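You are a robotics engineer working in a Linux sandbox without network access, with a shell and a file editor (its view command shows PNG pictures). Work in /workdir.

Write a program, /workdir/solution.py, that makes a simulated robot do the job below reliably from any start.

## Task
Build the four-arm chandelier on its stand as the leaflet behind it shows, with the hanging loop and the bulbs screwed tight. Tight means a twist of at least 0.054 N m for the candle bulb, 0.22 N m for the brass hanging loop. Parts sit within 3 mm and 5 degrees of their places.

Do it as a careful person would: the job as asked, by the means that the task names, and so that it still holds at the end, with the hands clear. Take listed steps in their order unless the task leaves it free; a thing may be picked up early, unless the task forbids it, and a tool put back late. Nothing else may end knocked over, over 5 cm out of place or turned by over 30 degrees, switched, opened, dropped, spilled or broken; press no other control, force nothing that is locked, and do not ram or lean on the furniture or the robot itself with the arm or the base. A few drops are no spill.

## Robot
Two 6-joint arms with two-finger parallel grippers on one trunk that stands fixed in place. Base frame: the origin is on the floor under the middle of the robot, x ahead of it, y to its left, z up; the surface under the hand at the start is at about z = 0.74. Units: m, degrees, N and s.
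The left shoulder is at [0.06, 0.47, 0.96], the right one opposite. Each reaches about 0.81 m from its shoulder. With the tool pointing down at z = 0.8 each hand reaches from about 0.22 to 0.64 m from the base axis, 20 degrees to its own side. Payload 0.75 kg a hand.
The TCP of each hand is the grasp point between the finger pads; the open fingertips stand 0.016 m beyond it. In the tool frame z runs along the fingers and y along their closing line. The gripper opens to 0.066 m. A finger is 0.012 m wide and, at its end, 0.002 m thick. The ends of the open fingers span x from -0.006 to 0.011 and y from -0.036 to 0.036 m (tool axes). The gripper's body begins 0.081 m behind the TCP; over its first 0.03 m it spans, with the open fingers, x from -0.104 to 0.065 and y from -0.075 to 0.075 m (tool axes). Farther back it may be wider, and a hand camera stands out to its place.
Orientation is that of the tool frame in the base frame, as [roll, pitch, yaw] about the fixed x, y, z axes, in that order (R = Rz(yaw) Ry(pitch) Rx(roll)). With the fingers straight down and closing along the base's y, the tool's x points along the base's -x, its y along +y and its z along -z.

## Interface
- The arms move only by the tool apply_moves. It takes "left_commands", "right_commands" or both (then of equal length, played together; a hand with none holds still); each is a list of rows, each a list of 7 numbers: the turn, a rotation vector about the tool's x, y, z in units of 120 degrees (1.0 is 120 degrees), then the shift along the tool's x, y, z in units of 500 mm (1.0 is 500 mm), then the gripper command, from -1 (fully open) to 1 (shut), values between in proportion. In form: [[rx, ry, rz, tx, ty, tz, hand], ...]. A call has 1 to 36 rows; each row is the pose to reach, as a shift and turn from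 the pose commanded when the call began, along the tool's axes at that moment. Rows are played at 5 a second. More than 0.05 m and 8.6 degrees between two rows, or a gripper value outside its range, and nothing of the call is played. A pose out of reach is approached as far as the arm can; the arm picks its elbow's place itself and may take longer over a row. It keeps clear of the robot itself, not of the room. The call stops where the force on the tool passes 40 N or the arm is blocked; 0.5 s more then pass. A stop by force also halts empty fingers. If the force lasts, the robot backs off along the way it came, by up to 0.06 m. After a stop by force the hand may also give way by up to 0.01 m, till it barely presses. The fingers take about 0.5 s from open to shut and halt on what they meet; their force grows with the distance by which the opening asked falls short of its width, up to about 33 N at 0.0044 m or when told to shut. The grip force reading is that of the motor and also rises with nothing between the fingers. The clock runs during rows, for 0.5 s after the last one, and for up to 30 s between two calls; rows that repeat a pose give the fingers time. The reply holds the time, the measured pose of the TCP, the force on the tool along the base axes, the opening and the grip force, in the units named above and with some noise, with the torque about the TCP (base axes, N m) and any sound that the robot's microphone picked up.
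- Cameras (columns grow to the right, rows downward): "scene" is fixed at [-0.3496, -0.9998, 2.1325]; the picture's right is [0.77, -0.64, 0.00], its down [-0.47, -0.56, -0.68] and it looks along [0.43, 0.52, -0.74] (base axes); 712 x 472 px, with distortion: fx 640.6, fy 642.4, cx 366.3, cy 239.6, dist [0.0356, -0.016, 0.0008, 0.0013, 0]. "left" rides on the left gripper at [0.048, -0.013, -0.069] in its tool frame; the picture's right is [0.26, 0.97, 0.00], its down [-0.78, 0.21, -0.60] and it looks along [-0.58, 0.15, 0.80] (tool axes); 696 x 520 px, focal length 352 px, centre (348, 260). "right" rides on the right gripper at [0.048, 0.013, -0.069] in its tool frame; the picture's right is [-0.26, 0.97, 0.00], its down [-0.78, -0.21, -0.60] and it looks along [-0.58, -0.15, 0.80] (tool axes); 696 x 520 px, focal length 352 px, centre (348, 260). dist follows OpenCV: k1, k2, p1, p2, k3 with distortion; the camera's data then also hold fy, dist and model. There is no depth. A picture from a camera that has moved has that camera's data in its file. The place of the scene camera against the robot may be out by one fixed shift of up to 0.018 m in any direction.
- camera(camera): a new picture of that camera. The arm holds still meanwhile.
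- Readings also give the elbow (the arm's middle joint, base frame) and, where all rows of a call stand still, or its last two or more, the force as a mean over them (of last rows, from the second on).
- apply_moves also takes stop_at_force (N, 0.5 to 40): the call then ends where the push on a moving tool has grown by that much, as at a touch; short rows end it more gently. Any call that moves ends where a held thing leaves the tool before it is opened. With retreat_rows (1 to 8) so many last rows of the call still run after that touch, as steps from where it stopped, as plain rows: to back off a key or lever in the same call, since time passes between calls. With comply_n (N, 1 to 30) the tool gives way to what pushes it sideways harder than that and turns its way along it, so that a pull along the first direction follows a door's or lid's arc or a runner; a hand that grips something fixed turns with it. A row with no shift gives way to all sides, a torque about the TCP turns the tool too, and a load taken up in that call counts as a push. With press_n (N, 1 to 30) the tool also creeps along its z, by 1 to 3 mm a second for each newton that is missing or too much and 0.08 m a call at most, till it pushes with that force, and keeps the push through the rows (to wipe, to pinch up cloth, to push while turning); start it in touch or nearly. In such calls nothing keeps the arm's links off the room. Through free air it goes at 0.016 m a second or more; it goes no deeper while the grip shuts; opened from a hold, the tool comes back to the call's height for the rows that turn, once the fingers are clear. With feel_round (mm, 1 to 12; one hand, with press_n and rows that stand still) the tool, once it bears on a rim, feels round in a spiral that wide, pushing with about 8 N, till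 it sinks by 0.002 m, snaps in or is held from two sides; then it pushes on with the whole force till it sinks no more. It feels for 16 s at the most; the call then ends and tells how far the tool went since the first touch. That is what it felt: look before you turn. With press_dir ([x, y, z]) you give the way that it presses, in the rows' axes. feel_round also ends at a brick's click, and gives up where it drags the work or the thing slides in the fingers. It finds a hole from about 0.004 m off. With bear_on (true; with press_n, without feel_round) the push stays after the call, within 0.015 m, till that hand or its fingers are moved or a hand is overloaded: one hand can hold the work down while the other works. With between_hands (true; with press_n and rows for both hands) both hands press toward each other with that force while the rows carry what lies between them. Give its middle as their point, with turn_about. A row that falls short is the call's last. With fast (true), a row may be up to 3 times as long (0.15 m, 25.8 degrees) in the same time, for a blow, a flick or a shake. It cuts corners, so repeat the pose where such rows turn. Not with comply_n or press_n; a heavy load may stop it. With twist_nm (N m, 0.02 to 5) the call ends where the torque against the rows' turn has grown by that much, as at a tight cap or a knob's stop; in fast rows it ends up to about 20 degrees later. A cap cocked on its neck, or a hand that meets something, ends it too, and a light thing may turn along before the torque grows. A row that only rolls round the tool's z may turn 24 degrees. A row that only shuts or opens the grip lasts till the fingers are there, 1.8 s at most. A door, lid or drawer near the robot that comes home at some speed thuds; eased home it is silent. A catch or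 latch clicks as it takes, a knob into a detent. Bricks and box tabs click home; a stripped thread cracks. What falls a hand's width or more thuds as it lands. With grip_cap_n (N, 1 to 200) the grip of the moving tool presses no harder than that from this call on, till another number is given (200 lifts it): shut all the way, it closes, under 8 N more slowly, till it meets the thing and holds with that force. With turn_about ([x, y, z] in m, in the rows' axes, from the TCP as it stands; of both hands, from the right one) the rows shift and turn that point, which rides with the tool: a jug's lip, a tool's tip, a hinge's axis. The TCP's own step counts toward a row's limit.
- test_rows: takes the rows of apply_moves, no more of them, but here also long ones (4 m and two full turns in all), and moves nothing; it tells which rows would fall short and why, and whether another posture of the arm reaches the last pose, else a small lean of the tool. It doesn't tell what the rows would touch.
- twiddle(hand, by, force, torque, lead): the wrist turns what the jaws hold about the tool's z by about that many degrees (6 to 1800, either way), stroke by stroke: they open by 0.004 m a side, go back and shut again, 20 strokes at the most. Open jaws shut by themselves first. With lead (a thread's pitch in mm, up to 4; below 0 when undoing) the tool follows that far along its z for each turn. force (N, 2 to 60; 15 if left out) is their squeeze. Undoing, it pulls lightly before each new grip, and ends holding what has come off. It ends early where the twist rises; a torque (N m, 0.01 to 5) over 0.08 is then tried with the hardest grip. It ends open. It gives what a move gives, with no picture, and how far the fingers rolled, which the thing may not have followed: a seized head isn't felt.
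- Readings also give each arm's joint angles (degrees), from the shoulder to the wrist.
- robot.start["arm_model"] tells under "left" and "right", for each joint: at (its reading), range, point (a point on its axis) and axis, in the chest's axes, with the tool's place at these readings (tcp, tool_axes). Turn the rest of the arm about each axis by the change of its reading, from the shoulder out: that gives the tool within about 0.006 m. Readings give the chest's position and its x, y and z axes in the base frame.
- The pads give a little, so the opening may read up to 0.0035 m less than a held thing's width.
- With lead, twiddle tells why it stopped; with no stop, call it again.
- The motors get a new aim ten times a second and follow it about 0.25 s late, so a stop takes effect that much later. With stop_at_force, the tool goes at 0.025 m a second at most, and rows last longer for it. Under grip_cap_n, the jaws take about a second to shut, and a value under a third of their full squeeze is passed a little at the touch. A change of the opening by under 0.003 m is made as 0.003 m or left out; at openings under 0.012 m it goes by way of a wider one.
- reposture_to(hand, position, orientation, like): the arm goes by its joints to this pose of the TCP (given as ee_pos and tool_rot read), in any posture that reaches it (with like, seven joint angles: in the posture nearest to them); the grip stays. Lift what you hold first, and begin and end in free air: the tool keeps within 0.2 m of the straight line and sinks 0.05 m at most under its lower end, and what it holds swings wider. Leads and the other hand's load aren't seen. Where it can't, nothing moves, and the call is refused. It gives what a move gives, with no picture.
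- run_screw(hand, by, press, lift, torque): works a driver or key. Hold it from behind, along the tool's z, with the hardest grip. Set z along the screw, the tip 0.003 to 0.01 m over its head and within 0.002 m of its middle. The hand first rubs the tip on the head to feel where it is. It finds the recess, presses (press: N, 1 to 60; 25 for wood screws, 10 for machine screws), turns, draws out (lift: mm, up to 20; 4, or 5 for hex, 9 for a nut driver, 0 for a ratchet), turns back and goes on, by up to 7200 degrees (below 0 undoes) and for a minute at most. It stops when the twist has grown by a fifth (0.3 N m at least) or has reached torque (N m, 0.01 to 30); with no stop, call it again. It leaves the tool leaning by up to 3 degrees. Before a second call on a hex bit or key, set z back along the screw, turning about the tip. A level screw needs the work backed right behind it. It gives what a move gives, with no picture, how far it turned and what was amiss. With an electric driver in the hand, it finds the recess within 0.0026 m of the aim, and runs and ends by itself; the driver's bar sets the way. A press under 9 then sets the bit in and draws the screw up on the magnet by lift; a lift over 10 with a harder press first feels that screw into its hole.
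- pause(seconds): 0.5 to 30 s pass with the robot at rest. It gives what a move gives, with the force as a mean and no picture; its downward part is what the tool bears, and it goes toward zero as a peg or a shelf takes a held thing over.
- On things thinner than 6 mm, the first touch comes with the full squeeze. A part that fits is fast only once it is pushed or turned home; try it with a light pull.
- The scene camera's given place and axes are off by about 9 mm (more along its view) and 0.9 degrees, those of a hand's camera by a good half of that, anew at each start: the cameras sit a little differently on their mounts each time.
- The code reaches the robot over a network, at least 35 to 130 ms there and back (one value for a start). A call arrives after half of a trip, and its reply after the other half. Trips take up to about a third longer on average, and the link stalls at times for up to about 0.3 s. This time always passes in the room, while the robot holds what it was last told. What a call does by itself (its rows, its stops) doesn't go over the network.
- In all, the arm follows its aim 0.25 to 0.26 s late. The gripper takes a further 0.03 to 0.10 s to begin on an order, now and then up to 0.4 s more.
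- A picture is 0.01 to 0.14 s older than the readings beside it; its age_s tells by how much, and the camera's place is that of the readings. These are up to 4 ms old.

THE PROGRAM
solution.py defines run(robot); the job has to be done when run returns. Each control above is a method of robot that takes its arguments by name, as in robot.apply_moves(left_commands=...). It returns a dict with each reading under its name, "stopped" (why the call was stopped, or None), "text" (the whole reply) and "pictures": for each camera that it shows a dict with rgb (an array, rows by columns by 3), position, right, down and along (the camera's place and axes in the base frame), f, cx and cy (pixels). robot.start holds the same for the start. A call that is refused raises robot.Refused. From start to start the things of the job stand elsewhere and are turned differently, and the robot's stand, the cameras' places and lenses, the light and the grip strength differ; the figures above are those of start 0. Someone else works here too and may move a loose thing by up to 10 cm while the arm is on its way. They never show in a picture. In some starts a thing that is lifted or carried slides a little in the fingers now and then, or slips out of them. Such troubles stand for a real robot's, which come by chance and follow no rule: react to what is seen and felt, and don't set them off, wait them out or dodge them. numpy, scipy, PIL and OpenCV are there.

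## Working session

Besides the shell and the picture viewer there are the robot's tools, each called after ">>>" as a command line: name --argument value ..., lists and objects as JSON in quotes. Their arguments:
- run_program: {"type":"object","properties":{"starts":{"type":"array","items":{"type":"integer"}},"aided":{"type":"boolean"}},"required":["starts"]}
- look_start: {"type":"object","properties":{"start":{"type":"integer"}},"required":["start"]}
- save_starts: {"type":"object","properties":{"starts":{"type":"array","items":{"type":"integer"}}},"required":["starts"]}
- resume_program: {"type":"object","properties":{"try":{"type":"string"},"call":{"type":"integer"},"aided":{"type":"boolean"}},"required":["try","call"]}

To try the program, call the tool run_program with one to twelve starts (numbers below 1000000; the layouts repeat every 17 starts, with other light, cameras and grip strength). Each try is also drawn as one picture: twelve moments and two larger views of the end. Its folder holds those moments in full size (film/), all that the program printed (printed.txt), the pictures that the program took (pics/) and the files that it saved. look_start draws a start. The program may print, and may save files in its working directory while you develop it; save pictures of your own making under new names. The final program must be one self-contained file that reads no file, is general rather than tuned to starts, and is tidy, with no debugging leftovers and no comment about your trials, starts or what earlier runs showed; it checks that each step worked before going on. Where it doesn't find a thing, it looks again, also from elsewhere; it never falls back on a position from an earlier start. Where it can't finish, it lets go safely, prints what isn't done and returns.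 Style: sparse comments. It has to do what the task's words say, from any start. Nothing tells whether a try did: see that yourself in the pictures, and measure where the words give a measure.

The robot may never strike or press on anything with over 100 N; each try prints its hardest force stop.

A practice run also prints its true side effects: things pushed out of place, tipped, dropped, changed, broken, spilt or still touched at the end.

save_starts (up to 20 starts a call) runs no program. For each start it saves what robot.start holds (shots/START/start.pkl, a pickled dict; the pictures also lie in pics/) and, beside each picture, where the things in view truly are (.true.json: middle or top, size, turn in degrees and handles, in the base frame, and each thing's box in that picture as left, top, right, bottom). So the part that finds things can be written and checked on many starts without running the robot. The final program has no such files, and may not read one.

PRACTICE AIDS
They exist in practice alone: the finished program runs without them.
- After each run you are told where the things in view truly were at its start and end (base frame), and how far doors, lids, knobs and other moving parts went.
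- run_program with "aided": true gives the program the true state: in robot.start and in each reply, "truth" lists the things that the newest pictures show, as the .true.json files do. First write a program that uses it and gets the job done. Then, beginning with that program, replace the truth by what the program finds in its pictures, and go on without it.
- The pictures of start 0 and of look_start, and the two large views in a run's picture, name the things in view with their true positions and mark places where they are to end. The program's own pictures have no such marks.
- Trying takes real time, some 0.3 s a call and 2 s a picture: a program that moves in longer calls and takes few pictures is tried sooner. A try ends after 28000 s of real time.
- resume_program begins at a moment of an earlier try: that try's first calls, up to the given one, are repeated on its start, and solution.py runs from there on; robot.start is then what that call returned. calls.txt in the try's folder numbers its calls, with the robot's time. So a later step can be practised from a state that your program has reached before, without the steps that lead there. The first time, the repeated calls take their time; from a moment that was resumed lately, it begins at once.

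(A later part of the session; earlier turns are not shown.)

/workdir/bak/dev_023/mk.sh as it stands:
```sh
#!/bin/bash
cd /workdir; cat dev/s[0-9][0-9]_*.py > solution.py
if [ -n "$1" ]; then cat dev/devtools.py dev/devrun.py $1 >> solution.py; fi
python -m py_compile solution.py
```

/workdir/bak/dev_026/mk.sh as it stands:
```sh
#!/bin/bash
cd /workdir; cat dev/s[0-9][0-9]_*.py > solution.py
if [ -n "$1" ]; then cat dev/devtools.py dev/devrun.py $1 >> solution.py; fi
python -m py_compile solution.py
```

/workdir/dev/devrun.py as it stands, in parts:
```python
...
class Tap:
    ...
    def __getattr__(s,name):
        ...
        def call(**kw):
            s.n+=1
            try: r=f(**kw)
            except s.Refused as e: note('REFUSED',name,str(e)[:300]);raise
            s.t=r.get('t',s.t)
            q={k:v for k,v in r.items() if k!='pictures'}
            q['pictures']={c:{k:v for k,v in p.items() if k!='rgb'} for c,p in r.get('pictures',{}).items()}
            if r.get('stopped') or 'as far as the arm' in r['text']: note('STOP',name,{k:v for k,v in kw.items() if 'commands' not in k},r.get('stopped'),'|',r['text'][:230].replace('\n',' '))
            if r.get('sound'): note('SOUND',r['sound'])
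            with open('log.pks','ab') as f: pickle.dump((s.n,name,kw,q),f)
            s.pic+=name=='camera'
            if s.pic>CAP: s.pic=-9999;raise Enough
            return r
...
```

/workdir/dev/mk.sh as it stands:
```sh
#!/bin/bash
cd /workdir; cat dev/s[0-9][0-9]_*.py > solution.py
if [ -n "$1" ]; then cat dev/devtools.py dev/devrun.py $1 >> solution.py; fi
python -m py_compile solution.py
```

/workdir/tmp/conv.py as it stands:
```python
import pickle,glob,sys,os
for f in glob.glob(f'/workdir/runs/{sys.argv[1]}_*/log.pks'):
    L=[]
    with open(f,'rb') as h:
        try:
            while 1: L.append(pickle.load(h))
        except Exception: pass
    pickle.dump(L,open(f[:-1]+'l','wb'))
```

```bash
cd /workdir; sed -i "s/with open('log.pks','ab') as f: pickle.dump((s.n,name,kw,q),f)/with open('log.pks','ab') as h: pickle.dump((s.n,name,kw,q),h)/" dev/devrun.py; echo "CAP=17" > tmp/e.py; dev/mk.sh tmp/e.py; python -m pyflakes solution.py 2>&1 | head; rm -rf runs/027_*
```

```text
python3.13: No module named pyflakes
```

>>> run_program --starts '[116]' --aided true

```text
start 116: the program ran to its end; ended at 104 s after 50 calls; force stops 0; side effects: ch pan0 is still touched; picture: runs/028_start116/film.png
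truly, at the start (base frame, m): brass chandelier body middle [0.495, -0.055, 0.848], turned -90.0 degrees; curved brass arm middle [0.331, 0.257, 0.793], turned -90.0 degrees; brass drip pan middle [0.286, -0.128, 0.759], turned 54.0 degrees; ivory candle sleeve middle [0.637, -0.372, 0.753], turned 88.0 degrees; curved brass arm middle [0.406, 0.257, 0.793], turned -90.0 degrees; brass drip pan middle [0.494, -0.489, 0.747], turned 92.0 degrees; ivory candle sleeve middle [0.404, -0.464, 0.76], turned 62.0 degrees; curved brass arm middle [0.481, 0.257, 0.793], turned -90.0 degrees; brass drip pan middle [0.385, -0.179, 0.759], turned -170.0 degrees; ivory candle sleeve middle [0.304, -0.496, 0.753], turned -176.0 degrees; curved brass arm middle [0.554, 0.257, 0.793], turned -90.0 degrees; brass drip pan middle [0.601, -0.193, 0.759], turned 8.0 degrees; ivory candle sleeve middle [0.288, -0.292, 0.772], turned 150.0 degrees; brass clamping plate middle [0.279, 0.084, 0.756], turned -171.0 degrees; teal baluster middle [0.366, 0.078, 0.778], turned -129.0 degrees; amber bead middle [0.496, 0.064, 0.767], turned -33.0 degrees
truly, at the end (base frame, m): brass chandelier body middle [0.495, -0.055, 0.848], turned -90.0 degrees; curved brass arm middle [0.332, 0.257, 0.793], turned -90.0 degrees; brass drip pan middle [0.287, -0.126, 0.789], turned 54.0 degrees; ivory candle sleeve middle [0.637, -0.372, 0.753], turned 88.0 degrees; curved brass arm middle [0.407, 0.257, 0.793], turned -90.0 degrees; brass drip pan middle [0.494, -0.489, 0.747], turned 92.0 degrees; ivory candle sleeve middle [0.404, -0.464, 0.76], turned 62.0 degrees; curved brass arm middle [0.482, 0.257, 0.793], turned -90.0 degrees; brass drip pan middle [0.557, -0.279, 0.759], turned -136.0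 degrees; ivory candle sleeve middle [0.304, -0.496, 0.753], turned -176.0 degrees; curved brass arm middle [0.553, 0.257, 0.793], turned -90.0 degrees; brass drip pan middle [0.601, -0.193, 0.759], turned 8.0 degrees; ivory candle sleeve middle [0.288, -0.292, 0.772], turned 150.0 degrees; brass clamping plate middle [0.279, 0.084, 0.756], turned -171.0 degrees; teal baluster middle [0.366, 0.078, 0.778], turned -129.0 degrees; amber bead middle [0.496, 0.064, 0.767], turned -33.0 degrees
```

```bash
cd /workdir; tail -1 runs/028_start116/log.txt; grep -c found runs/028_start116/log.txt; echo "CAP=280" > tmp/e.py; dev/mk.sh tmp/e.py
```

```text
[ 104 #50] cpu 47.7789 mem ['443624']
21
```

>>> run_program --starts '[103,105,107,109,110,111,117,118,114,104,116,106]' --aided true

```text
start 103: the program ran to its end; ended at 1442 s after 817 calls; force stops 0; side effects: none; picture: runs/029_start103/film.png
truly, at the start (base frame, m): brass chandelier body middle [0.495, -0.105, 0.848], turned -90.0 degrees; curved brass arm middle [0.331, 0.207, 0.793], turned -90.0 degrees; brass drip pan middle [0.324, -0.135, 0.759], turned -108.0 degrees; ivory candle sleeve middle [0.364, -0.384, 0.772], turned 65.0 degrees; curved brass arm middle [0.406, 0.207, 0.793], turned -90.0 degrees; brass drip pan middle [0.378, -0.232, 0.759], turned -30.0 degrees; ivory candle sleeve middle [0.59, -0.376, 0.772], turned -71.0 degrees; curved brass arm middle [0.488, 0.191, 0.793], turned 83.0 degrees; brass drip pan middle [0.48, -0.29, 0.759], turned -90.0 degrees; ivory candle sleeve middle [0.48, -0.37, 0.772], turned -90.0 degrees; curved brass arm middle [0.554, 0.207, 0.793], turned -90.0 degrees; brass drip pan middle [0.558, -0.25, 0.759], turned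 16.0 degrees; ivory candle sleeve middle [0.423, -0.517, 0.76], turned -96.0 degrees; brass clamping plate middle [0.33, 0.08, 0.758], turned -90.0 degrees; teal baluster middle [0.303, -0.012, 0.778], turned -64.0 degrees; amber bead middle [0.48, 0.08, 0.767], turned -90.0 degrees
truly, at the end (base frame, m): brass chandelier body middle [0.37, -0.173, 0.848], turned -86.0 degrees; curved brass arm middle [0.428, -0.224, 0.855], turned -42.0 degrees; brass drip pan middle [0.28, -0.094, 0.86], turned 42.0 degrees; ivory candle sleeve middle [0.461, -0.253, 0.876], turned 41.0 degrees; curved brass arm middle [0.422, -0.115, 0.855], turned 48.0 degrees; brass drip pan middle [0.292, -0.262, 0.86], turned 36.0 degrees; ivory candle sleeve middle [0.281, -0.094, 0.876], turned 84.0 degrees; curved brass arm middle [0.312, -0.122, 0.855], turned 139.0 degrees; brass drip pan middle [0.461, -0.254, 0.86], turned -126.0 degrees; ivory candle sleeve middle [0.292, -0.263, 0.876], turned -160.0 degrees; curved brass arm middle [0.319, -0.231, 0.855], turned -131.0 degrees; brass drip pan middle [0.451, -0.084, 0.86], turned -141.0 degrees; ivory candle sleeve middle [0.451, -0.084, 0.876], turned -155.0 degrees; brass clamping plate middle [0.37, -0.173, 0.846], turned -109.0 degrees; teal baluster middle [0.37, -0.173, 0.878], turned -93.0 degrees; amber bead middle [0.37, -0.172, 0.919], turned -60.0 degrees
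The chandelier is built.

start 105: the program ran to its end; ended at 1423 s after 845 calls; force stops 1, the hardest at 40 N; side effects: none; picture: runs/029_start105/film.png
truly, at the start (base frame, m): brass chandelier body middle [0.495, -0.055, 0.848], turned -90.0 degrees; curved brass arm middle [0.331, 0.257, 0.793], turned -90.0 degrees; brass drip pan middle [0.32, 0.028, 0.759], turned -25.0 degrees; ivory candle sleeve middle [0.356, -0.327, 0.772], turned -151.0 degrees; curved brass arm middle [0.406, 0.257, 0.793], turned -90.0 degrees; brass drip pan middle [0.461, -0.475, 0.747], turned -136.0 degrees; ivory candle sleeve middle [0.463, -0.298, 0.772], turned 97.0 degrees; curved brass arm middle [0.481, 0.257, 0.793], turned -90.0 degrees; brass drip pan middle [0.441, -0.185, 0.759], turned 50.0 degrees; ivory candle sleeve middle [0.304, -0.32, 0.772], turned -130.0 degrees; curved brass arm middle [0.552, 0.259, 0.793], turned -66.0 degrees; brass drip pan middle [0.581, -0.221, 0.759], turned 44.0 degrees; ivory candle sleeve middle [0.665, -0.386, 0.754], turned -130.0 degrees; brass clamping plate middle [0.33, 0.13, 0.758], turned -90.0 degrees; teal baluster middle [0.352, -0.139, 0.778], turned 147.0 degrees; amber bead middle [0.49, 0.076, 0.767], turned -48.0 degrees
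truly, at the end (base frame, m): brass chandelier body middle [0.361, -0.141, 0.848], turned -95.0 degrees; curved brass arm middle [0.311, -0.082, 0.855], turned 130.0 degrees; brass drip pan middle [0.285, -0.049, 0.86], turned 90.0 degrees; ivory candle sleeve middle [0.284, -0.05, 0.877], turned -29.0 degrees; curved brass arm middle [0.421, -0.093, 0.855], turned 38.0 degrees; brass drip pan middle [0.455, -0.067, 0.86], turned 99.0 degrees; ivory candle sleeve middle [0.268, -0.217, 0.877], turned 112.0 degrees; curved brass arm middle [0.41, -0.201, 0.855], turned -51.0 degrees; brass drip pan middle [0.268, -0.217, 0.86], turned 126.0 degrees; ivory candle sleeve middle [0.455, -0.067, 0.877], turned 27.0 degrees; curved brass arm middle [0.301, -0.19, 0.855], turned -141.0 degrees; brass drip pan middle [0.438, -0.235, 0.86], turned -12.0 degrees; ivory candle sleeve middle [0.436, -0.234, 0.877], turned -142.0 degrees; brass clamping plate middle [0.361, -0.141, 0.846], turned -132.0 degrees; teal baluster middle [0.361, -0.142, 0.878], turned -157.0 degrees; amber bead middle [0.361, -0.141, 0.919], turned -47.0 degrees
The chandelier is built.

start 107: the program ran to its end; ended at 1583 s after 866 calls; force stops 0; side effects: none; picture: runs/029_start107/film.png
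truly, at the start (base frame, m): brass chandelier body middle [0.488, -0.07, 0.848], turned 161.0 degrees; curved brass arm middle [0.318, 0.249, 0.793], turned 113.0 degrees; brass drip pan middle [0.287, -0.476, 0.747], turned 152.0 degrees; ivory candle sleeve middle [0.342, -0.299, 0.772], turned -142.0 degrees; curved brass arm middle [0.406, 0.257, 0.793], turned -90.0 degrees; brass drip pan middle [0.405, -0.24, 0.759], turned -90.0 degrees; ivory candle sleeve middle [0.405, -0.32, 0.772], turned -90.0 degrees; curved brass arm middle [0.481, 0.257, 0.793], turned -90.0 degrees; brass drip pan middle [0.48, -0.24, 0.759], turned -90.0 degrees; ivory candle sleeve middle [0.506, -0.46, 0.76], turned 47.0 degrees; curved brass arm middle [0.554, 0.257, 0.793], turned -90.0 degrees; brass drip pan middle [0.576, -0.238, 0.759], turned 50.0 degrees; ivory candle sleeve middle [0.637, -0.337, 0.753], turned 90.0 degrees; brass clamping plate middle [0.347, -0.051, 0.758], turned 169.0 degrees; teal baluster middle [0.332, -0.13, 0.778], turned -88.0 degrees; amber bead middle [0.346, 0.058, 0.767], turned -103.0 degrees
truly, at the end (base frame, m): brass chandelier body middle [0.367, -0.158, 0.848], turned 120.0 degrees; curved brass arm middle [0.441, -0.179, 0.855], turned -16.0 degrees; brass drip pan middle [0.252, -0.125, 0.86], turned -50.0 degrees; ivory candle sleeve middle [0.401, -0.043, 0.876], turned -66.0 degrees; curved brass arm middle [0.388, -0.084, 0.855], turned 73.0 degrees; brass drip pan middle [0.334, -0.272, 0.86], turned 155.0 degrees; ivory candle sleeve middle [0.483, -0.191, 0.876], turned -32.0 degrees; curved brass arm middle [0.346, -0.232, 0.855], turned -106.0 degrees; brass drip pan middle [0.483, -0.191, 0.86], turned -111.0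 degrees; ivory candle sleeve middle [0.252, -0.125, 0.877], turned -83.0 degrees; curved brass arm middle [0.293, -0.137, 0.855], turned 164.0 degrees; brass drip pan middle [0.401, -0.042, 0.86], turned -143.0 degrees; ivory candle sleeve middle [0.334, -0.273, 0.877], turned -65.0 degrees; brass clamping plate middle [0.367, -0.157, 0.846], turned 177.0 degrees; teal baluster middle [0.367, -0.158, 0.878], turned -95.0 degrees; amber bead middle [0.366, -0.157, 0.919], turned -118.0 degrees
The chandelier is built.

start 109: the program ran to its end; ended at 1454 s after 818 calls; force stops 0; side effects: none; picture: runs/029_start109/film.png
truly, at the start (base frame, m): brass chandelier body middle [0.495, -0.055, 0.848], turned -90.0 degrees; curved brass arm middle [0.293, 0.232, 0.789], turned 62.0 degrees; brass drip pan middle [0.323, -0.215, 0.759], turned -84.0 degrees; ivory candle sleeve middle [0.634, -0.342, 0.753], turned -91.0 degrees; curved brass arm middle [0.421, 0.258, 0.793], turned -109.0 degrees; brass drip pan middle [0.442, -0.239, 0.759], turned -36.0 degrees; ivory candle sleeve middle [0.547, -0.47, 0.753], turned 0.0 degrees; curved brass arm middle [0.481, 0.257, 0.793], turned -90.0 degrees; brass drip pan middle [0.362, -0.049, 0.759], turned 120.0 degrees; ivory candle sleeve middle [0.44, -0.476, 0.753], turned -179.0 degrees; curved brass arm middle [0.554, 0.257, 0.793], turned -90.0 degrees; brass drip pan middle [0.573, -0.174, 0.759], turned -96.0 degrees; ivory candle sleeve middle [0.48, -0.32, 0.772], turned 39.0 degrees; brass clamping plate middle [0.278, 0.042, 0.755], turned 172.0 degrees; teal baluster middle [0.377, 0.135, 0.778], turned -88.0 degrees; amber bead middle [0.289, -0.108, 0.767], turned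 63.0 degrees
truly, at the end (base frame, m): brass chandelier body middle [0.366, -0.152, 0.848], turned -130.0 degrees; brass drip pan middle [0.486, -0.142, 0.86], turned -57.0 degrees; curved brass arm middle [0.443, -0.145, 0.855], turned 4.0 degrees; brass drip pan middle [0.376, -0.27, 0.86], turned -121.0 degrees; ivory candle sleeve middle [0.248, -0.161, 0.877], turned -171.0 degrees; ivory candle sleeve middle [0.486, -0.142, 0.877], turned -169.0 degrees; curved brass arm middle [0.289, -0.158, 0.855], turned -175.0 degrees; brass drip pan middle [0.247, -0.161, 0.86], turned 100.0 degrees; ivory candle sleeve middle [0.376, -0.27, 0.877], turned 21.0 degrees; brass clamping plate middle [0.366, -0.152, 0.846], turned -44.0 degrees; teal baluster middle [0.366, -0.152, 0.878], turned -55.0 degrees; amber bead middle [0.366, -0.151, 0.919], turned 67.0 degrees; candle bulb middle [0.376, -0.272, 0.928], turned 45.0 degrees; candle bulb middle [0.357, -0.032, 0.928], turned -137.0 degrees; candle bulb middle [0.246, -0.161, 0.928], turned 35.0 degrees; candle bulb middle [0.487, -0.142, 0.928], turned 9.0 degrees
The chandelier is built.

start 110: the program ran to its end; ended at 1509 s after 864 calls; force stops 0; side effects: none; picture: runs/029_start110/film.png
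truly, at the start (base frame, m): brass chandelier body middle [0.535, -0.054, 0.848], turned -90.0 degrees; curved brass arm middle [0.349, 0.276, 0.793], turned -96.0 degrees; brass drip pan middle [0.408, -0.124, 0.759], turned -131.0 degrees; ivory candle sleeve middle [0.538, -0.338, 0.772], turned 127.0 degrees; curved brass arm middle [0.446, 0.258, 0.793], turned -90.0 degrees; brass drip pan middle [0.326, -0.104, 0.759], turned 87.0 degrees; ivory candle sleeve middle [0.352, -0.484, 0.753], turned 179.0 degrees; curved brass arm middle [0.521, 0.258, 0.793], turned -90.0 degrees; brass drip pan middle [0.475, -0.483, 0.747], turned 13.0 degrees; ivory candle sleeve middle [0.483, -0.319, 0.772], turned -21.0 degrees; curved brass arm middle [0.595, 0.258, 0.793], turned -90.0 degrees; brass drip pan middle [0.612, -0.221, 0.759], turned 18.0 degrees; ivory candle sleeve middle [0.428, -0.297, 0.772], turned -1.0 degrees; brass clamping plate middle [0.354, 0.08, 0.758], turned -15.0 degrees; teal baluster middle [0.369, -0.029, 0.778], turned -111.0 degrees; amber bead middle [0.533, 0.09, 0.767], turned 137.0 degrees
truly, at the end (base frame, m): brass chandelier body middle [0.395, -0.174, 0.848], turned -70.0 degrees; curved brass arm middle [0.465, -0.207, 0.855], turned -25.0 degrees; brass drip pan middle [0.448, -0.067, 0.86], turned 167.0 degrees; ivory candle sleeve middle [0.287, -0.124, 0.877], turned -65.0 degrees; curved brass arm middle [0.429, -0.105, 0.855], turned 64.0 degrees; brass drip pan middle [0.505, -0.225, 0.86], turned 71.0 degrees; ivory candle sleeve middle [0.448, -0.066, 0.877], turned -36.0 degrees; curved brass arm middle [0.362, -0.244, 0.855], turned -115.0 degrees; brass drip pan middle [0.345, -0.282, 0.86], turned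 -48.0 degrees; ivory candle sleeve middle [0.505, -0.225, 0.877], turned -44.0 degrees; curved brass arm middle [0.325, -0.142, 0.855], turned 155.0 degrees; brass drip pan middle [0.287, -0.124, 0.86], turned -178.0 degrees; ivory candle sleeve middle [0.345, -0.282, 0.877], turned 15.0 degrees; brass clamping plate middle [0.396, -0.174, 0.846], turned -23.0 degrees; teal baluster middle [0.396, -0.174, 0.878], turned -128.0 degrees; amber bead middle [0.396, -0.174, 0.919], turned 113.0 degrees
The chandelier is built.

start 111: the program ran to its end; ended at 380 s after 183 calls; force stops 0; side effects: none; picture: runs/029_start111/film.png
truly, at the start (base frame, m): brass chandelier body middle [0.594, -0.048, 0.848], turned -89.0 degrees; curved brass arm middle [0.427, 0.263, 0.793], turned -89.0 degrees; brass drip pan middle [0.417, -0.171, 0.759], turned 146.0 degrees; ivory candle sleeve middle [0.634, -0.333, 0.772], turned 36.0 degrees; curved brass arm middle [0.51, 0.241, 0.793], turned 115.0 degrees; brass drip pan middle [0.439, -0.255, 0.759], turned 74.0 degrees; ivory candle sleeve middle [0.439, -0.454, 0.76], turned 86.0 degrees; curved brass arm middle [0.577, 0.264, 0.793], turned -89.0 degrees; brass drip pan middle [0.581, -0.233, 0.759], turned -89.0 degrees; ivory candle sleeve middle [0.648, -0.451, 0.76], turned -174.0 degrees; curved brass arm middle [0.65, 0.265, 0.793], turned -89.0 degrees; brass drip pan middle [0.672, -0.179, 0.759], turned -98.0 degrees; ivory candle sleeve middle [0.544, -0.478, 0.753], turned -177.0 degrees; brass clamping plate middle [0.376, 0.066, 0.756], turned 99.0 degrees; teal baluster middle [0.4, -0.029, 0.778], turned 22.0 degrees; amber bead middle [0.596, 0.12, 0.767], turned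 -176.0 degrees
truly, at the end (base frame, m): brass chandelier body middle [0.428, -0.219, 0.848], turned -112.0 degrees; curved brass arm middle [0.427, 0.263, 0.793], turned -89.0 degrees; brass drip pan middle [0.429, -0.525, 0.747], turned -177.0 degrees; ivory candle sleeve middle [0.634, -0.333, 0.772], turned 36.0 degrees; curved brass arm middle [0.503, 0.263, 0.793], turned -88.0 degrees; brass drip pan middle [0.61, -0.523, 0.747], turned 73.0 degrees; ivory candle sleeve middle [0.439, -0.454, 0.76], turned 86.0 degrees; curved brass arm middle [0.577, 0.264, 0.793], turned -89.0 degrees; brass drip pan middle [0.58, -0.233, 0.759], turned -89.0 degrees; ivory candle sleeve middle [0.648, -0.451, 0.76], turned -174.0 degrees; curved brass arm middle [0.65, 0.265, 0.793], turned -90.0 degrees; brass drip pan middle [0.672, -0.179, 0.759], turned -98.0 degrees; ivory candle sleeve middle [0.544, -0.478, 0.753], turned -177.0 degrees; brass clamping plate middle [0.376, 0.066, 0.756], turned 99.0 degrees; teal baluster middle [0.399, -0.029, 0.778], turned 22.0 degrees; amber bead middle [0.596, 0.119, 0.767], turned -176.0 degrees
Giving up: the body cannot be brought within reach.
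Not done: 4 x arm not fitted; 1 x plate not fitted; 1 x baluster not fitted; 1 x bead not fitted; 1 x loop not fitted; 4 x pan not fitted; 4 x sleeve not fitted; 4 x bulb not fitted.

start 117: the program ran to its end; ended at 1540 s after 897 calls; force stops 0; side effects: none; picture: runs/029_start117/film.png
truly, at the start (base frame, m): brass chandelier body middle [0.499, -0.022, 0.848], turned 2.0 degrees; curved brass arm middle [0.301, 0.24, 0.789], turned 48.0 degrees; brass drip pan middle [0.336, -0.124, 0.759], turned 29.0 degrees; ivory candle sleeve middle [0.507, -0.466, 0.76], turned 83.0 degrees; curved brass arm middle [0.406, 0.257, 0.793], turned -90.0 degrees; brass drip pan middle [0.405, -0.24, 0.759], turned -90.0 degrees; ivory candle sleeve middle [0.412, -0.437, 0.772], turned -170.0 degrees; curved brass arm middle [0.481, 0.257, 0.793], turned -90.0 degrees; brass drip pan middle [0.48, -0.24, 0.759], turned -90.0 degrees; ivory candle sleeve middle [0.287, -0.312, 0.772], turned 22.0 degrees; curved brass arm middle [0.554, 0.257, 0.793], turned -90.0 degrees; brass drip pan middle [0.563, -0.188, 0.759], turned -56.0 degrees; ivory candle sleeve middle [0.563, -0.437, 0.772], turned -159.0 degrees; brass clamping plate middle [0.339, 0.089, 0.758], turned -54.0 degrees; teal baluster middle [0.317, -0.043, 0.778], turned 109.0 degrees; amber bead middle [0.48, 0.13, 0.767], turned -90.0 degrees
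truly, at the end (base frame, m): brass chandelier body middle [0.358, -0.156, 0.848], turned 27.0 degrees; curved brass arm middle [0.431, -0.18, 0.855], turned -19.0 degrees; brass drip pan middle [0.245, -0.117, 0.86], turned -162.0 degrees; ivory candle sleeve middle [0.397, -0.041, 0.876], turned 145.0 degrees; curved brass arm middle [0.383, -0.083, 0.855], turned 71.0 degrees; brass drip pan middle [0.319, -0.269, 0.86], turned 124.0 degrees; ivory candle sleeve middle [0.472, -0.194, 0.876], turned 170.0 degrees; curved brass arm middle [0.333, -0.229, 0.855], turned -109.0 degrees; brass drip pan middle [0.473, -0.194, 0.86], turned -104.0 degrees; ivory candle sleeve middle [0.319, -0.269, 0.876], turned -83.0 degrees; curved brass arm middle [0.285, -0.131, 0.855], turned 161.0 degrees; brass drip pan middle [0.397, -0.041, 0.86], turned 86.0 degrees; ivory candle sleeve middle [0.245, -0.118, 0.876], turned 24.0 degrees; brass clamping plate middle [0.358, -0.156, 0.846], turned -78.0 degrees; teal baluster middle [0.358, -0.156, 0.878], turned 90.0 degrees; amber bead middle [0.358, -0.155, 0.919], turned -58.0 degrees
The chandelier is built.

start 118: the program ran to its end; ended at 1130 s after 620 calls; force stops 1, the hardest at 40 N; side effects: none; picture: runs/029_start118/film.png
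truly, at the start (base frame, m): brass chandelier body middle [0.342, -0.101, 0.848], turned 129.0 degrees; curved brass arm middle [0.307, 0.224, 0.793], turned 90.0 degrees; brass drip pan middle [0.324, -0.25, 0.759], turned -91.0 degrees; ivory candle sleeve middle [0.323, -0.33, 0.772], turned -91.0 degrees; curved brass arm middle [0.407, 0.246, 0.793], turned -91.0 degrees; brass drip pan middle [0.399, -0.251, 0.759], turned -91.0 degrees; ivory candle sleeve middle [0.446, -0.455, 0.772], turned 153.0 degrees; curved brass arm middle [0.482, 0.244, 0.793], turned -91.0 degrees; brass drip pan middle [0.474, -0.252, 0.759], turned -91.0 degrees; ivory candle sleeve middle [0.465, -0.307, 0.772], turned -175.0 degrees; curved brass arm middle [0.555, 0.243, 0.793], turned -91.0 degrees; brass drip pan middle [0.582, -0.034, 0.759], turned 154.0 degrees; ivory candle sleeve middle [0.597, -0.334, 0.772], turned -10.0 degrees; brass clamping plate middle [0.292, 0.125, 0.758], turned -7.0 degrees; teal baluster middle [0.361, 0.07, 0.778], turned 1.0 degrees; amber bead middle [0.499, 0.08, 0.767], turned -83.0 degrees
truly, at the end (base frame, m): brass chandelier body middle [0.35, -0.135, 0.848], turned 130.0 degrees; curved brass arm middle [0.357, -0.058, 0.855], turned 84.0 degrees; brass drip pan middle [0.333, -0.279, 0.759], turned -92.0 degrees; ivory candle sleeve middle [0.527, -0.315, 0.772], turned -95.0 degrees; curved brass arm middle [0.427, -0.141, 0.855], turned -4.0 degrees; brass drip pan middle [0.362, -0.014, 0.86], turned 73.0 degrees; ivory candle sleeve middle [0.446, -0.455, 0.772], turned 153.0 degrees; curved brass arm middle [0.273, -0.128, 0.856], turned 175.0 degrees; brass drip pan middle [0.471, -0.144, 0.86], turned -83.0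 degrees; ivory candle sleeve middle [0.465, -0.307, 0.772], turned -175.0 degrees; curved brass arm middle [0.344, -0.212, 0.855], turned -94.0 degrees; brass drip pan middle [0.34, -0.254, 0.86], turned -39.0 degrees; ivory candle sleeve middle [0.597, -0.334, 0.772], turned -10.0 degrees; brass clamping plate middle [0.35, -0.135, 0.846], turned 58.0 degrees; teal baluster middle [0.35, -0.134, 0.878], turned 3.0 degrees; amber bead middle [0.35, -0.134, 0.919], turned 177.0 degrees
Giving up: the next pan cannot be fitted.
Not done: 1 x pan not fitted; 4 x sleeve not fitted; 4 x bulb not fitted.

start 114: the program ran to its end; ended at 1414 s after 795 calls; force stops 1, the hardest at 40 N; side effects: none; picture: runs/029_start114/film.png
truly, at the start (base frame, m): brass chandelier body middle [0.491, -0.073, 0.848], turned 156.0 degrees; curved brass arm middle [0.325, 0.26, 0.793], turned -90.0 degrees; brass drip pan middle [0.313, -0.261, 0.759], turned -177.0 degrees; ivory candle sleeve middle [0.418, -0.484, 0.754], turned -6.0 degrees; curved brass arm middle [0.4, 0.259, 0.793], turned -90.0 degrees; brass drip pan middle [0.349, 0.045, 0.759], turned 0.0 degrees; ivory candle sleeve middle [0.328, -0.456, 0.76], turned 73.0 degrees; curved brass arm middle [0.475, 0.259, 0.793], turned -90.0 degrees; brass drip pan middle [0.296, -0.147, 0.759], turned -78.0 degrees; ivory candle sleeve middle [0.373, -0.296, 0.772], turned -76.0 degrees; curved brass arm middle [0.549, 0.259, 0.793], turned -90.0 degrees; brass drip pan middle [0.576, -0.246, 0.759], turned 165.0 degrees; ivory candle sleeve middle [0.503, -0.467, 0.753], turned -180.0 degrees; brass clamping plate middle [0.324, 0.133, 0.758], turned -90.0 degrees; teal baluster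 middle [0.399, 0.133, 0.778], turned -90.0 degrees; amber bead middle [0.289, -0.023, 0.767], turned 164.0 degrees
truly, at the end (base frame, m): brass chandelier body middle [0.385, -0.166, 0.848], turned 119.0 degrees; curved brass arm middle [0.407, -0.092, 0.855], turned 73.0 degrees; brass drip pan middle [0.27, -0.132, 0.86], turned -25.0 degrees; ivory candle sleeve middle [0.27, -0.133, 0.877], turned 151.0 degrees; curved brass arm middle [0.459, -0.188, 0.855], turned -17.0 degrees; brass drip pan middle [0.419, -0.051, 0.86], turned 95.0 degrees; ivory candle sleeve middle [0.419, -0.051, 0.877], turned -133.0 degrees; curved brass arm middle [0.363, -0.241, 0.855], turned -107.0 degrees; brass drip pan middle [0.351, -0.281, 0.86], turned -121.0 degrees; ivory candle sleeve middle [0.35, -0.281, 0.877], turned 176.0 degrees; curved brass arm middle [0.311, -0.145, 0.855], turned 163.0 degrees; brass drip pan middle [0.5, -0.2, 0.86], turned -164.0 degrees; ivory candle sleeve middle [0.499, -0.201, 0.877], turned -24.0 degrees; brass clamping plate middle [0.385, -0.166, 0.846], turned -23.0 degrees; teal baluster middle [0.384, -0.166, 0.878], turned -61.0 degrees; amber bead middle [0.385, -0.166, 0.919], turned 130.0 degrees
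The chandelier is built.

start 104: the program ran to its end; ended at 1615 s after 982 calls; force stops 0; side effects: none; picture: runs/029_start104/film.png
truly, at the start (base frame, m): brass chandelier body middle [0.586, -0.065, 0.848], turned -142.0 degrees; curved brass arm middle [0.431, 0.257, 0.793], turned -90.0 degrees; brass drip pan middle [0.391, -0.165, 0.759], turned -151.0 degrees; ivory candle sleeve middle [0.632, -0.342, 0.772], turned 95.0 degrees; curved brass arm middle [0.506, 0.257, 0.793], turned -90.0 degrees; brass drip pan middle [0.394, -0.474, 0.747], turned -56.0 degrees; ivory candle sleeve middle [0.684, -0.476, 0.753], turned -175.0 degrees; curved brass arm middle [0.581, 0.257, 0.793], turned -90.0 degrees; brass drip pan middle [0.58, -0.24, 0.759], turned -90.0 degrees; ivory candle sleeve middle [0.684, -0.321, 0.772], turned -59.0 degrees; curved brass arm middle [0.654, 0.257, 0.793], turned -90.0 degrees; brass drip pan middle [0.677, -0.254, 0.759], turned 2.0 degrees; ivory candle sleeve middle [0.597, -0.476, 0.753], turned 0.0 degrees; brass clamping plate middle [0.407, 0.105, 0.758], turned 112.0 degrees; teal baluster middle [0.505, 0.13, 0.778], turned -90.0 degrees; amber bead middle [0.594, 0.107, 0.767], turned -68.0 degrees
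truly, at the end (base frame, m): brass chandelier body middle [0.43, -0.223, 0.848], turned -147.0 degrees; curved brass arm middle [0.505, -0.24, 0.855], turned -13.0 degrees; brass drip pan middle [0.404, -0.341, 0.86], turned 99.0 degrees; ivory candle sleeve middle [0.456, -0.107, 0.877], turned 178.0 degrees; curved brass arm middle [0.447, -0.148, 0.855], turned 77.0 degrees; brass drip pan middle [0.457, -0.107, 0.86], turned 33.0 degrees; ivory candle sleeve middle [0.547, -0.248, 0.877], turned -102.0 degrees; curved brass arm middle [0.414, -0.299, 0.855], turned -103.0 degrees; brass drip pan middle [0.312, -0.197, 0.86], turned 81.0 degrees; ivory candle sleeve middle [0.404, -0.34, 0.877], turned -151.0 degrees; curved brass arm middle [0.355, -0.206, 0.855], turned 167.0 degrees; brass drip pan middle [0.547, -0.249, 0.86], turned -13.0 degrees; ivory candle sleeve middle [0.313, -0.197, 0.877], turned 62.0 degrees; brass clamping plate middle [0.43, -0.222, 0.846], turned 173.0 degrees; teal baluster middle [0.43, -0.223, 0.878], turned -110.0 degrees; amber bead middle [0.429, -0.223, 0.919], turned -72.0 degrees
The chandelier is built.

start 116: the program ran to its end; ended at 1306 s after 734 calls; force stops 0; side effects: none; picture: runs/029_start116/film.png
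truly, at the start (base frame, m): brass chandelier body middle [0.495, -0.055, 0.848], turned -90.0 degrees; curved brass arm middle [0.331, 0.257, 0.793], turned -90.0 degrees; brass drip pan middle [0.286, -0.128, 0.759], turned 54.0 degrees; ivory candle sleeve middle [0.637, -0.372, 0.753], turned 88.0 degrees; curved brass arm middle [0.406, 0.257, 0.793], turned -90.0 degrees; brass drip pan middle [0.494, -0.489, 0.747], turned 92.0 degrees; ivory candle sleeve middle [0.404, -0.464, 0.76], turned 62.0 degrees; curved brass arm middle [0.481, 0.257, 0.793], turned -90.0 degrees; brass drip pan middle [0.385, -0.179, 0.759], turned -170.0 degrees; ivory candle sleeve middle [0.304, -0.496, 0.753], turned -176.0 degrees; curved brass arm middle [0.554, 0.257, 0.793], turned -90.0 degrees; brass drip pan middle [0.601, -0.193, 0.759], turned 8.0 degrees; ivory candle sleeve middle [0.288, -0.292, 0.772], turned 150.0 degrees; brass clamping plate middle [0.279, 0.084, 0.756], turned -171.0 degrees; teal baluster middle [0.366, 0.078, 0.778], turned -129.0 degrees; amber bead middle [0.496, 0.064, 0.767], turned -33.0 degrees
truly, at the end (base frame, m): brass chandelier body middle [0.365, -0.154, 0.848], turned -114.0 degrees; curved brass arm middle [0.339, -0.081, 0.855], turned 110.0 degrees; brass drip pan middle [0.252, -0.195, 0.86], turned -92.0 degrees; ivory candle sleeve middle [0.253, -0.194, 0.877], turned 100.0 degrees; curved brass arm middle [0.438, -0.127, 0.855], turned 19.0 degrees; brass drip pan middle [0.406, -0.266, 0.86], turned 33.0 degrees; ivory candle sleeve middle [0.325, -0.041, 0.877], turned 171.0 degrees; curved brass arm middle [0.293, -0.18, 0.855], turned -160.0 degrees; brass drip pan middle [0.478, -0.114, 0.86], turned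 -150.0 degrees; ivory candle sleeve middle [0.405, -0.266, 0.877], turned 17.0 degrees; curved brass arm middle [0.392, -0.226, 0.855], turned -70.0 degrees; brass drip pan middle [0.325, -0.041, 0.86], turned 147.0 degrees; ivory candle sleeve middle [0.478, -0.113, 0.877], turned -50.0 degrees; brass clamping plate middle [0.366, -0.154, 0.846], turned -23.0 degrees; teal baluster middle [0.366, -0.154, 0.878], turned -123.0 degrees; amber bead middle [0.366, -0.154, 0.919], turned -119.0 degrees
The chandelier is built.

start 106: the program ran to its end; ended at 1437 s after 802 calls; force stops 0; side effects: none; picture: runs/029_start106/film.png
truly, at the start (base frame, m): brass chandelier body middle [0.495, -0.055, 0.848], turned -90.0 degrees; curved brass arm middle [0.331, 0.257, 0.793], turned -90.0 degrees; brass drip pan middle [0.303, -0.236, 0.759], turned -149.0 degrees; ivory candle sleeve middle [0.291, -0.475, 0.753], turned 167.0 degrees; curved brass arm middle [0.406, 0.257, 0.793], turned -90.0 degrees; brass drip pan middle [0.317, 0.005, 0.759], turned -33.0 degrees; ivory candle sleeve middle [0.593, -0.322, 0.772], turned -100.0 degrees; curved brass arm middle [0.481, 0.257, 0.793], turned -90.0 degrees; brass drip pan middle [0.277, -0.145, 0.756], turned 59.0 degrees; ivory candle sleeve middle [0.456, -0.313, 0.772], turned -107.0 degrees; curved brass arm middle [0.554, 0.257, 0.793], turned -90.0 degrees; brass drip pan middle [0.594, -0.243, 0.759], turned 51.0 degrees; ivory candle sleeve middle [0.506, -0.462, 0.76], turned -15.0 degrees; brass clamping plate middle [0.288, 0.089, 0.758], turned -105.0 degrees; teal baluster middle [0.48, 0.13, 0.778], turned 147.0 degrees; amber bead middle [0.343, -0.071, 0.767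], turned -111.0 degrees
truly, at the end (base frame, m): brass chandelier body middle [0.365, -0.164, 0.848], turned -116.0 degrees; curved brass arm middle [0.438, -0.139, 0.855], turned 18.0 degrees; brass drip pan middle [0.252, -0.203, 0.86], turned -153.0 degrees; ivory candle sleeve middle [0.403, -0.277, 0.876], turned 111.0 degrees; curved brass arm middle [0.292, -0.189, 0.855], turned -161.0 degrees; brass drip pan middle [0.479, -0.125, 0.86], turned -22.0 degrees; ivory candle sleeve middle [0.324, -0.051, 0.876], turned 11.0 degrees; curved brass arm middle [0.39, -0.237, 0.855], turned -72.0 degrees; brass drip pan middle [0.402, -0.277, 0.86], turned -12.0 degrees; ivory candle sleeve middle [0.479, -0.126, 0.877], turned 44.0 degrees; curved brass arm middle [0.339, -0.091, 0.855], turned 109.0 degrees; brass drip pan middle [0.325, -0.05, 0.86], turned 172.0 degrees; ivory candle sleeve middle [0.252, -0.203, 0.876], turned -88.0 degrees; brass clamping plate middle [0.365, -0.164, 0.846], turned -86.0 degrees; teal baluster middle [0.365, -0.164, 0.878], turned 143.0 degrees; amber bead middle [0.365, -0.163, 0.919], turned -92.0 degrees
The chandelier is built.
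```

```bash
cd /workdir; mkdir -p bak/dev_029; cp -r dev/* bak/dev_029/; export OMP_NUM_THREADS=1 OPENBLAS_NUM_THREADS=1; python tmp/conv.py 029; ls runs | tail -20; wc -l dev/s??_*.py; cat tmp/ev.py
```

```text
026_start16
026_start3
026_start4
026_start6
026_start7
026_start8
026_start9
028_start116
029_start103
029_start104
029_start105
029_start106
029_start107
029_start109
029_start110
029_start111
029_start114
029_start116
029_start117
029_start118
    86 dev/s00_head.py
   201 dev/s10_solids.py
    64 dev/s15_parts.py
    48 dev/s20_kin.py
    95 dev/s30_pic.py
   374 dev/s40_world.py
   326 dev/s50_find.py
   161 dev/s60_hand.py
   223 dev/s70_plan.py
   444 dev/s80_job.py
   359 dev/s85_job.py
  2381 total
import sys,re
run=sys.argv[1]
for s in sys.argv[2:]:
    print('==',s);out=[];last=None
    for l in open(f'runs/{run}_start{s}/log.txt'):
        m=re.match(r'\[\s*(\d+) #(\d+)\] (.*)',l)
        if not m: continue
        n,t=m.group(2),m.group(3)
        if t.startswith('CHECKPOINT'):
            k=t[11:].replace('mount ','')
            if k!=last: out.append(f'{n}:{k}');last=k
        elif t.startswith('PRINT'): out.append(f'{n}!'+t[6:].replace('Trying again: ','').replace('the ','').rstrip('.')[:34])
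        elif t.startswith('STOP') and 'twist' not in t: out.append(f'{n}#STOP')
        elif t.startswith('SOUND'): out.append(f'{n}#'+t[6:26])
        elif t.startswith('set down'): out.append(f'{n}#setdown')
        elif t.startswith('MISSING') and not (out and out[-1].startswith(n+'?')): out.append(f'{n}?'+t[8:])
    print(' | '.join(out))
```

```bash
cd /workdir; python tmp/ev.py 029 103 104 105 106 107 109 110 111 114 116 117 118
```

```text
== 103
28?baluster | 81:body | 128:room | 128:arm 0 | 171:arm 1 | 205:arm 2 | 247:arm 3 | 293:plate 0 | 317:baluster 0 | 342:bead 0 | 375:loop 0 | 459:pan 0 | 485:pan 1 | 506:pan 2 | 525:pan 3 | 545:sleeve 0 | 569:sleeve 1 | 593:sleeve 2 | 612:sleeve 3 | 631:bulb 0 | 668:bulb 1 | 715:bulb 2 | 763:bulb 3 | 815:end | 817!The chandelier is built
== 104
28:body | 60:room | 90:arm 0 | 144:arm 1 | 188:arm 2 | 229:arm 3 | 298:plate 0 | 322:baluster 0 | 365:bead 0 | 408:loop 0 | 437!loop was not gripped well | 521:pan 0 | 546:pan 1 | 564:pan 2 | 586:pan 3 | 612:sleeve 0 | 640:sleeve 1 | 666:sleeve 2 | 723:sleeve 3 | 803:bulb 0 | 848:bulb 1 | 887:bulb 2 | 929:bulb 3 | 980:end | 982!The chandelier is built
== 105
55:body | 115:room | 115:arm 0 | 142:arm 1 | 180:arm 2 | 214:arm 3 | 266:plate 0 | 290:baluster 0 | 319:bead 0 | 340:loop 0 | 432:pan 0 | 451:pan 1 | 475:pan 2 | 494:pan 3 | 512:sleeve 0 | 537:sleeve 1 | 561:sleeve 2 | 587:sleeve 3 | 606:bulb 0 | 651:bulb 1 | 694:bulb 2 | 745:bulb 3 | 843:end | 845!The chandelier is built
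== 106
28?pan | 54?pan | 54:body | 100:room | 114:arm 0 | 155:arm 1 | 202:arm 2 | 244:arm 3 | 280:plate 0 | 304:baluster 0 | 329:bead 0 | 349:loop 0 | 447:pan 0 | 471:pan 1 | 494:pan 2 | 514:pan 3 | 539:sleeve 0 | 563:sleeve 1 | 581:sleeve 2 | 599:sleeve 3 | 620:bulb 0 | 673:bulb 1 | 714:bulb 2 | 756:bulb 3 | 800:end | 802!The chandelier is built
== 107
53:body | 115:room | 129:arm 0 | 173:arm 1 | 213:arm 2 | 255:arm 3 | 308:plate 0 | 334:baluster 0 | 358:bead 0 | 379:loop 0 | 476:pan 0 | 495:pan 1 | 517:pan 2 | 542:pan 3 | 562:sleeve 0 | 586:sleeve 1 | 610:sleeve 2 | 631:sleeve 3 | 685:bulb 0 | 728:bulb 1 | 771:bulb 2 | 817:bulb 3 | 864:end | 866!The chandelier is built
== 109
80:body | 140:room | 140:arm 0 | 169:arm 1 | 211:arm 2 | 249:arm 3 | 289:plate 0 | 311:baluster 0 | 329:bead 0 | 347:loop 0 | 442:pan 0 | 461:pan 1 | 485:pan 2 | 507:pan 3 | 532:sleeve 0 | 556:sleeve 1 | 574:sleeve 2 | 592:sleeve 3 | 619:bulb 0 | 662:bulb 1 | 706:bulb 2 | 749:bulb 3 | 816:end | 818!The chandelier is built
== 110
61:body | 108:room | 108:arm 0 | 145:arm 1 | 196:arm 2 | 237:arm 3 | 276:plate 0 | 298:baluster 0 | 322:bead 0 | 358:loop 0 | 446:pan 0 | 449!pan is not where it was | 468:pan 1 | 493:pan 2 | 523:pan 3 | 555:sleeve 0 | 575:sleeve 1 | 596:sleeve 2 | 615:sleeve 3 | 648:bulb 0 | 686:bulb 1 | 728:bulb 2 | 772:bulb 3 | 862:end | 864!The chandelier is built
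== 111
38!arm has slid in fingers | 57:body | 182!Giving up: body cannot be brought  | 182:end | 183!Not done: 4 x arm not fitted; 1 x 
== 114
28:body | 44#STOP | 45!way is blocked | 65:room | 93!pan cannot be moved out of way | 93!pan cannot be moved out of way | 93!pan cannot be moved out of way | 93!pan cannot be moved out of way | 93!pan cannot be moved out of way | 93:arm 0 | 139:arm 1 | 176:arm 2 | 224:arm 3 | 267:plate 0 | 285:baluster 0 | 326:bead 0 | 344:loop 0 | 431:pan 0 | 458:pan 1 | 478:pan 2 | 498:pan 3 | 520:sleeve 0 | 546:sleeve 1 | 567:sleeve 2 | 589:sleeve 3 | 607:bulb 0 | 650:bulb 1 | 694:bulb 2 | 741:bulb 3 | 793:end | 795!The chandelier is built
== 116
28:body | 73:room | 73:arm 0 | 117:arm 1 | 152:arm 2 | 197:arm 3 | 236:plate 0 | 262:baluster 0 | 280:bead 0 | 306:loop 0 | 388:pan 0 | 408:pan 1 | 426:pan 2 | 448:pan 3 | 472:sleeve 0 | 496:sleeve 1 | 514:sleeve 2 | 532:sleeve 3 | 556:bulb 0 | 598:bulb 1 | 639:bulb 2 | 683:bulb 3 | 732:end | 734!The chandelier is built
== 117
53:body | 106:room | 122:arm 0 | 192:arm 1 | 246:arm 2 | 291:arm 3 | 335:plate 0 | 354:baluster 0 | 376:bead 0 | 412:loop 0 | 501:pan 0 | 527:pan 1 | 549:pan 2 | 572:pan 3 | 599:sleeve 0 | 623:sleeve 1 | 644:sleeve 2 | 662:sleeve 3 | 690:bulb 0 | 738:bulb 1 | 785:bulb 2 | 835:bulb 3 | 895:end | 897!The chandelier is built
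== 118
58:body | 60#STOP | 61!way is blocked | 77:room | 79!pan is not where it was | 100:arm 0 | 124!arm does not go on | 152:arm 1 | 199:arm 2 | 241:arm 3 | 292:plate 0 | 294!what was taken for a plate is some | 301?pan | 349:baluster 0 | 373:bead 0 | 400:loop 0 | 483:pan 0 | 490?pan | 518:pan 1 | 536:pan 2 | 560:pan 3 | 577!no pan can be picked up | 583!no pan can be picked up | 589!no pan can be picked up | 595!no pan can be picked up | 601!no pan can be picked up | 607!no pan can be picked up | 613!no pan can be picked up | 619!Giving up: next pan cannot be fitt | 619:end | 620!Not done: 1 x pan not fitted; 4 x 
```

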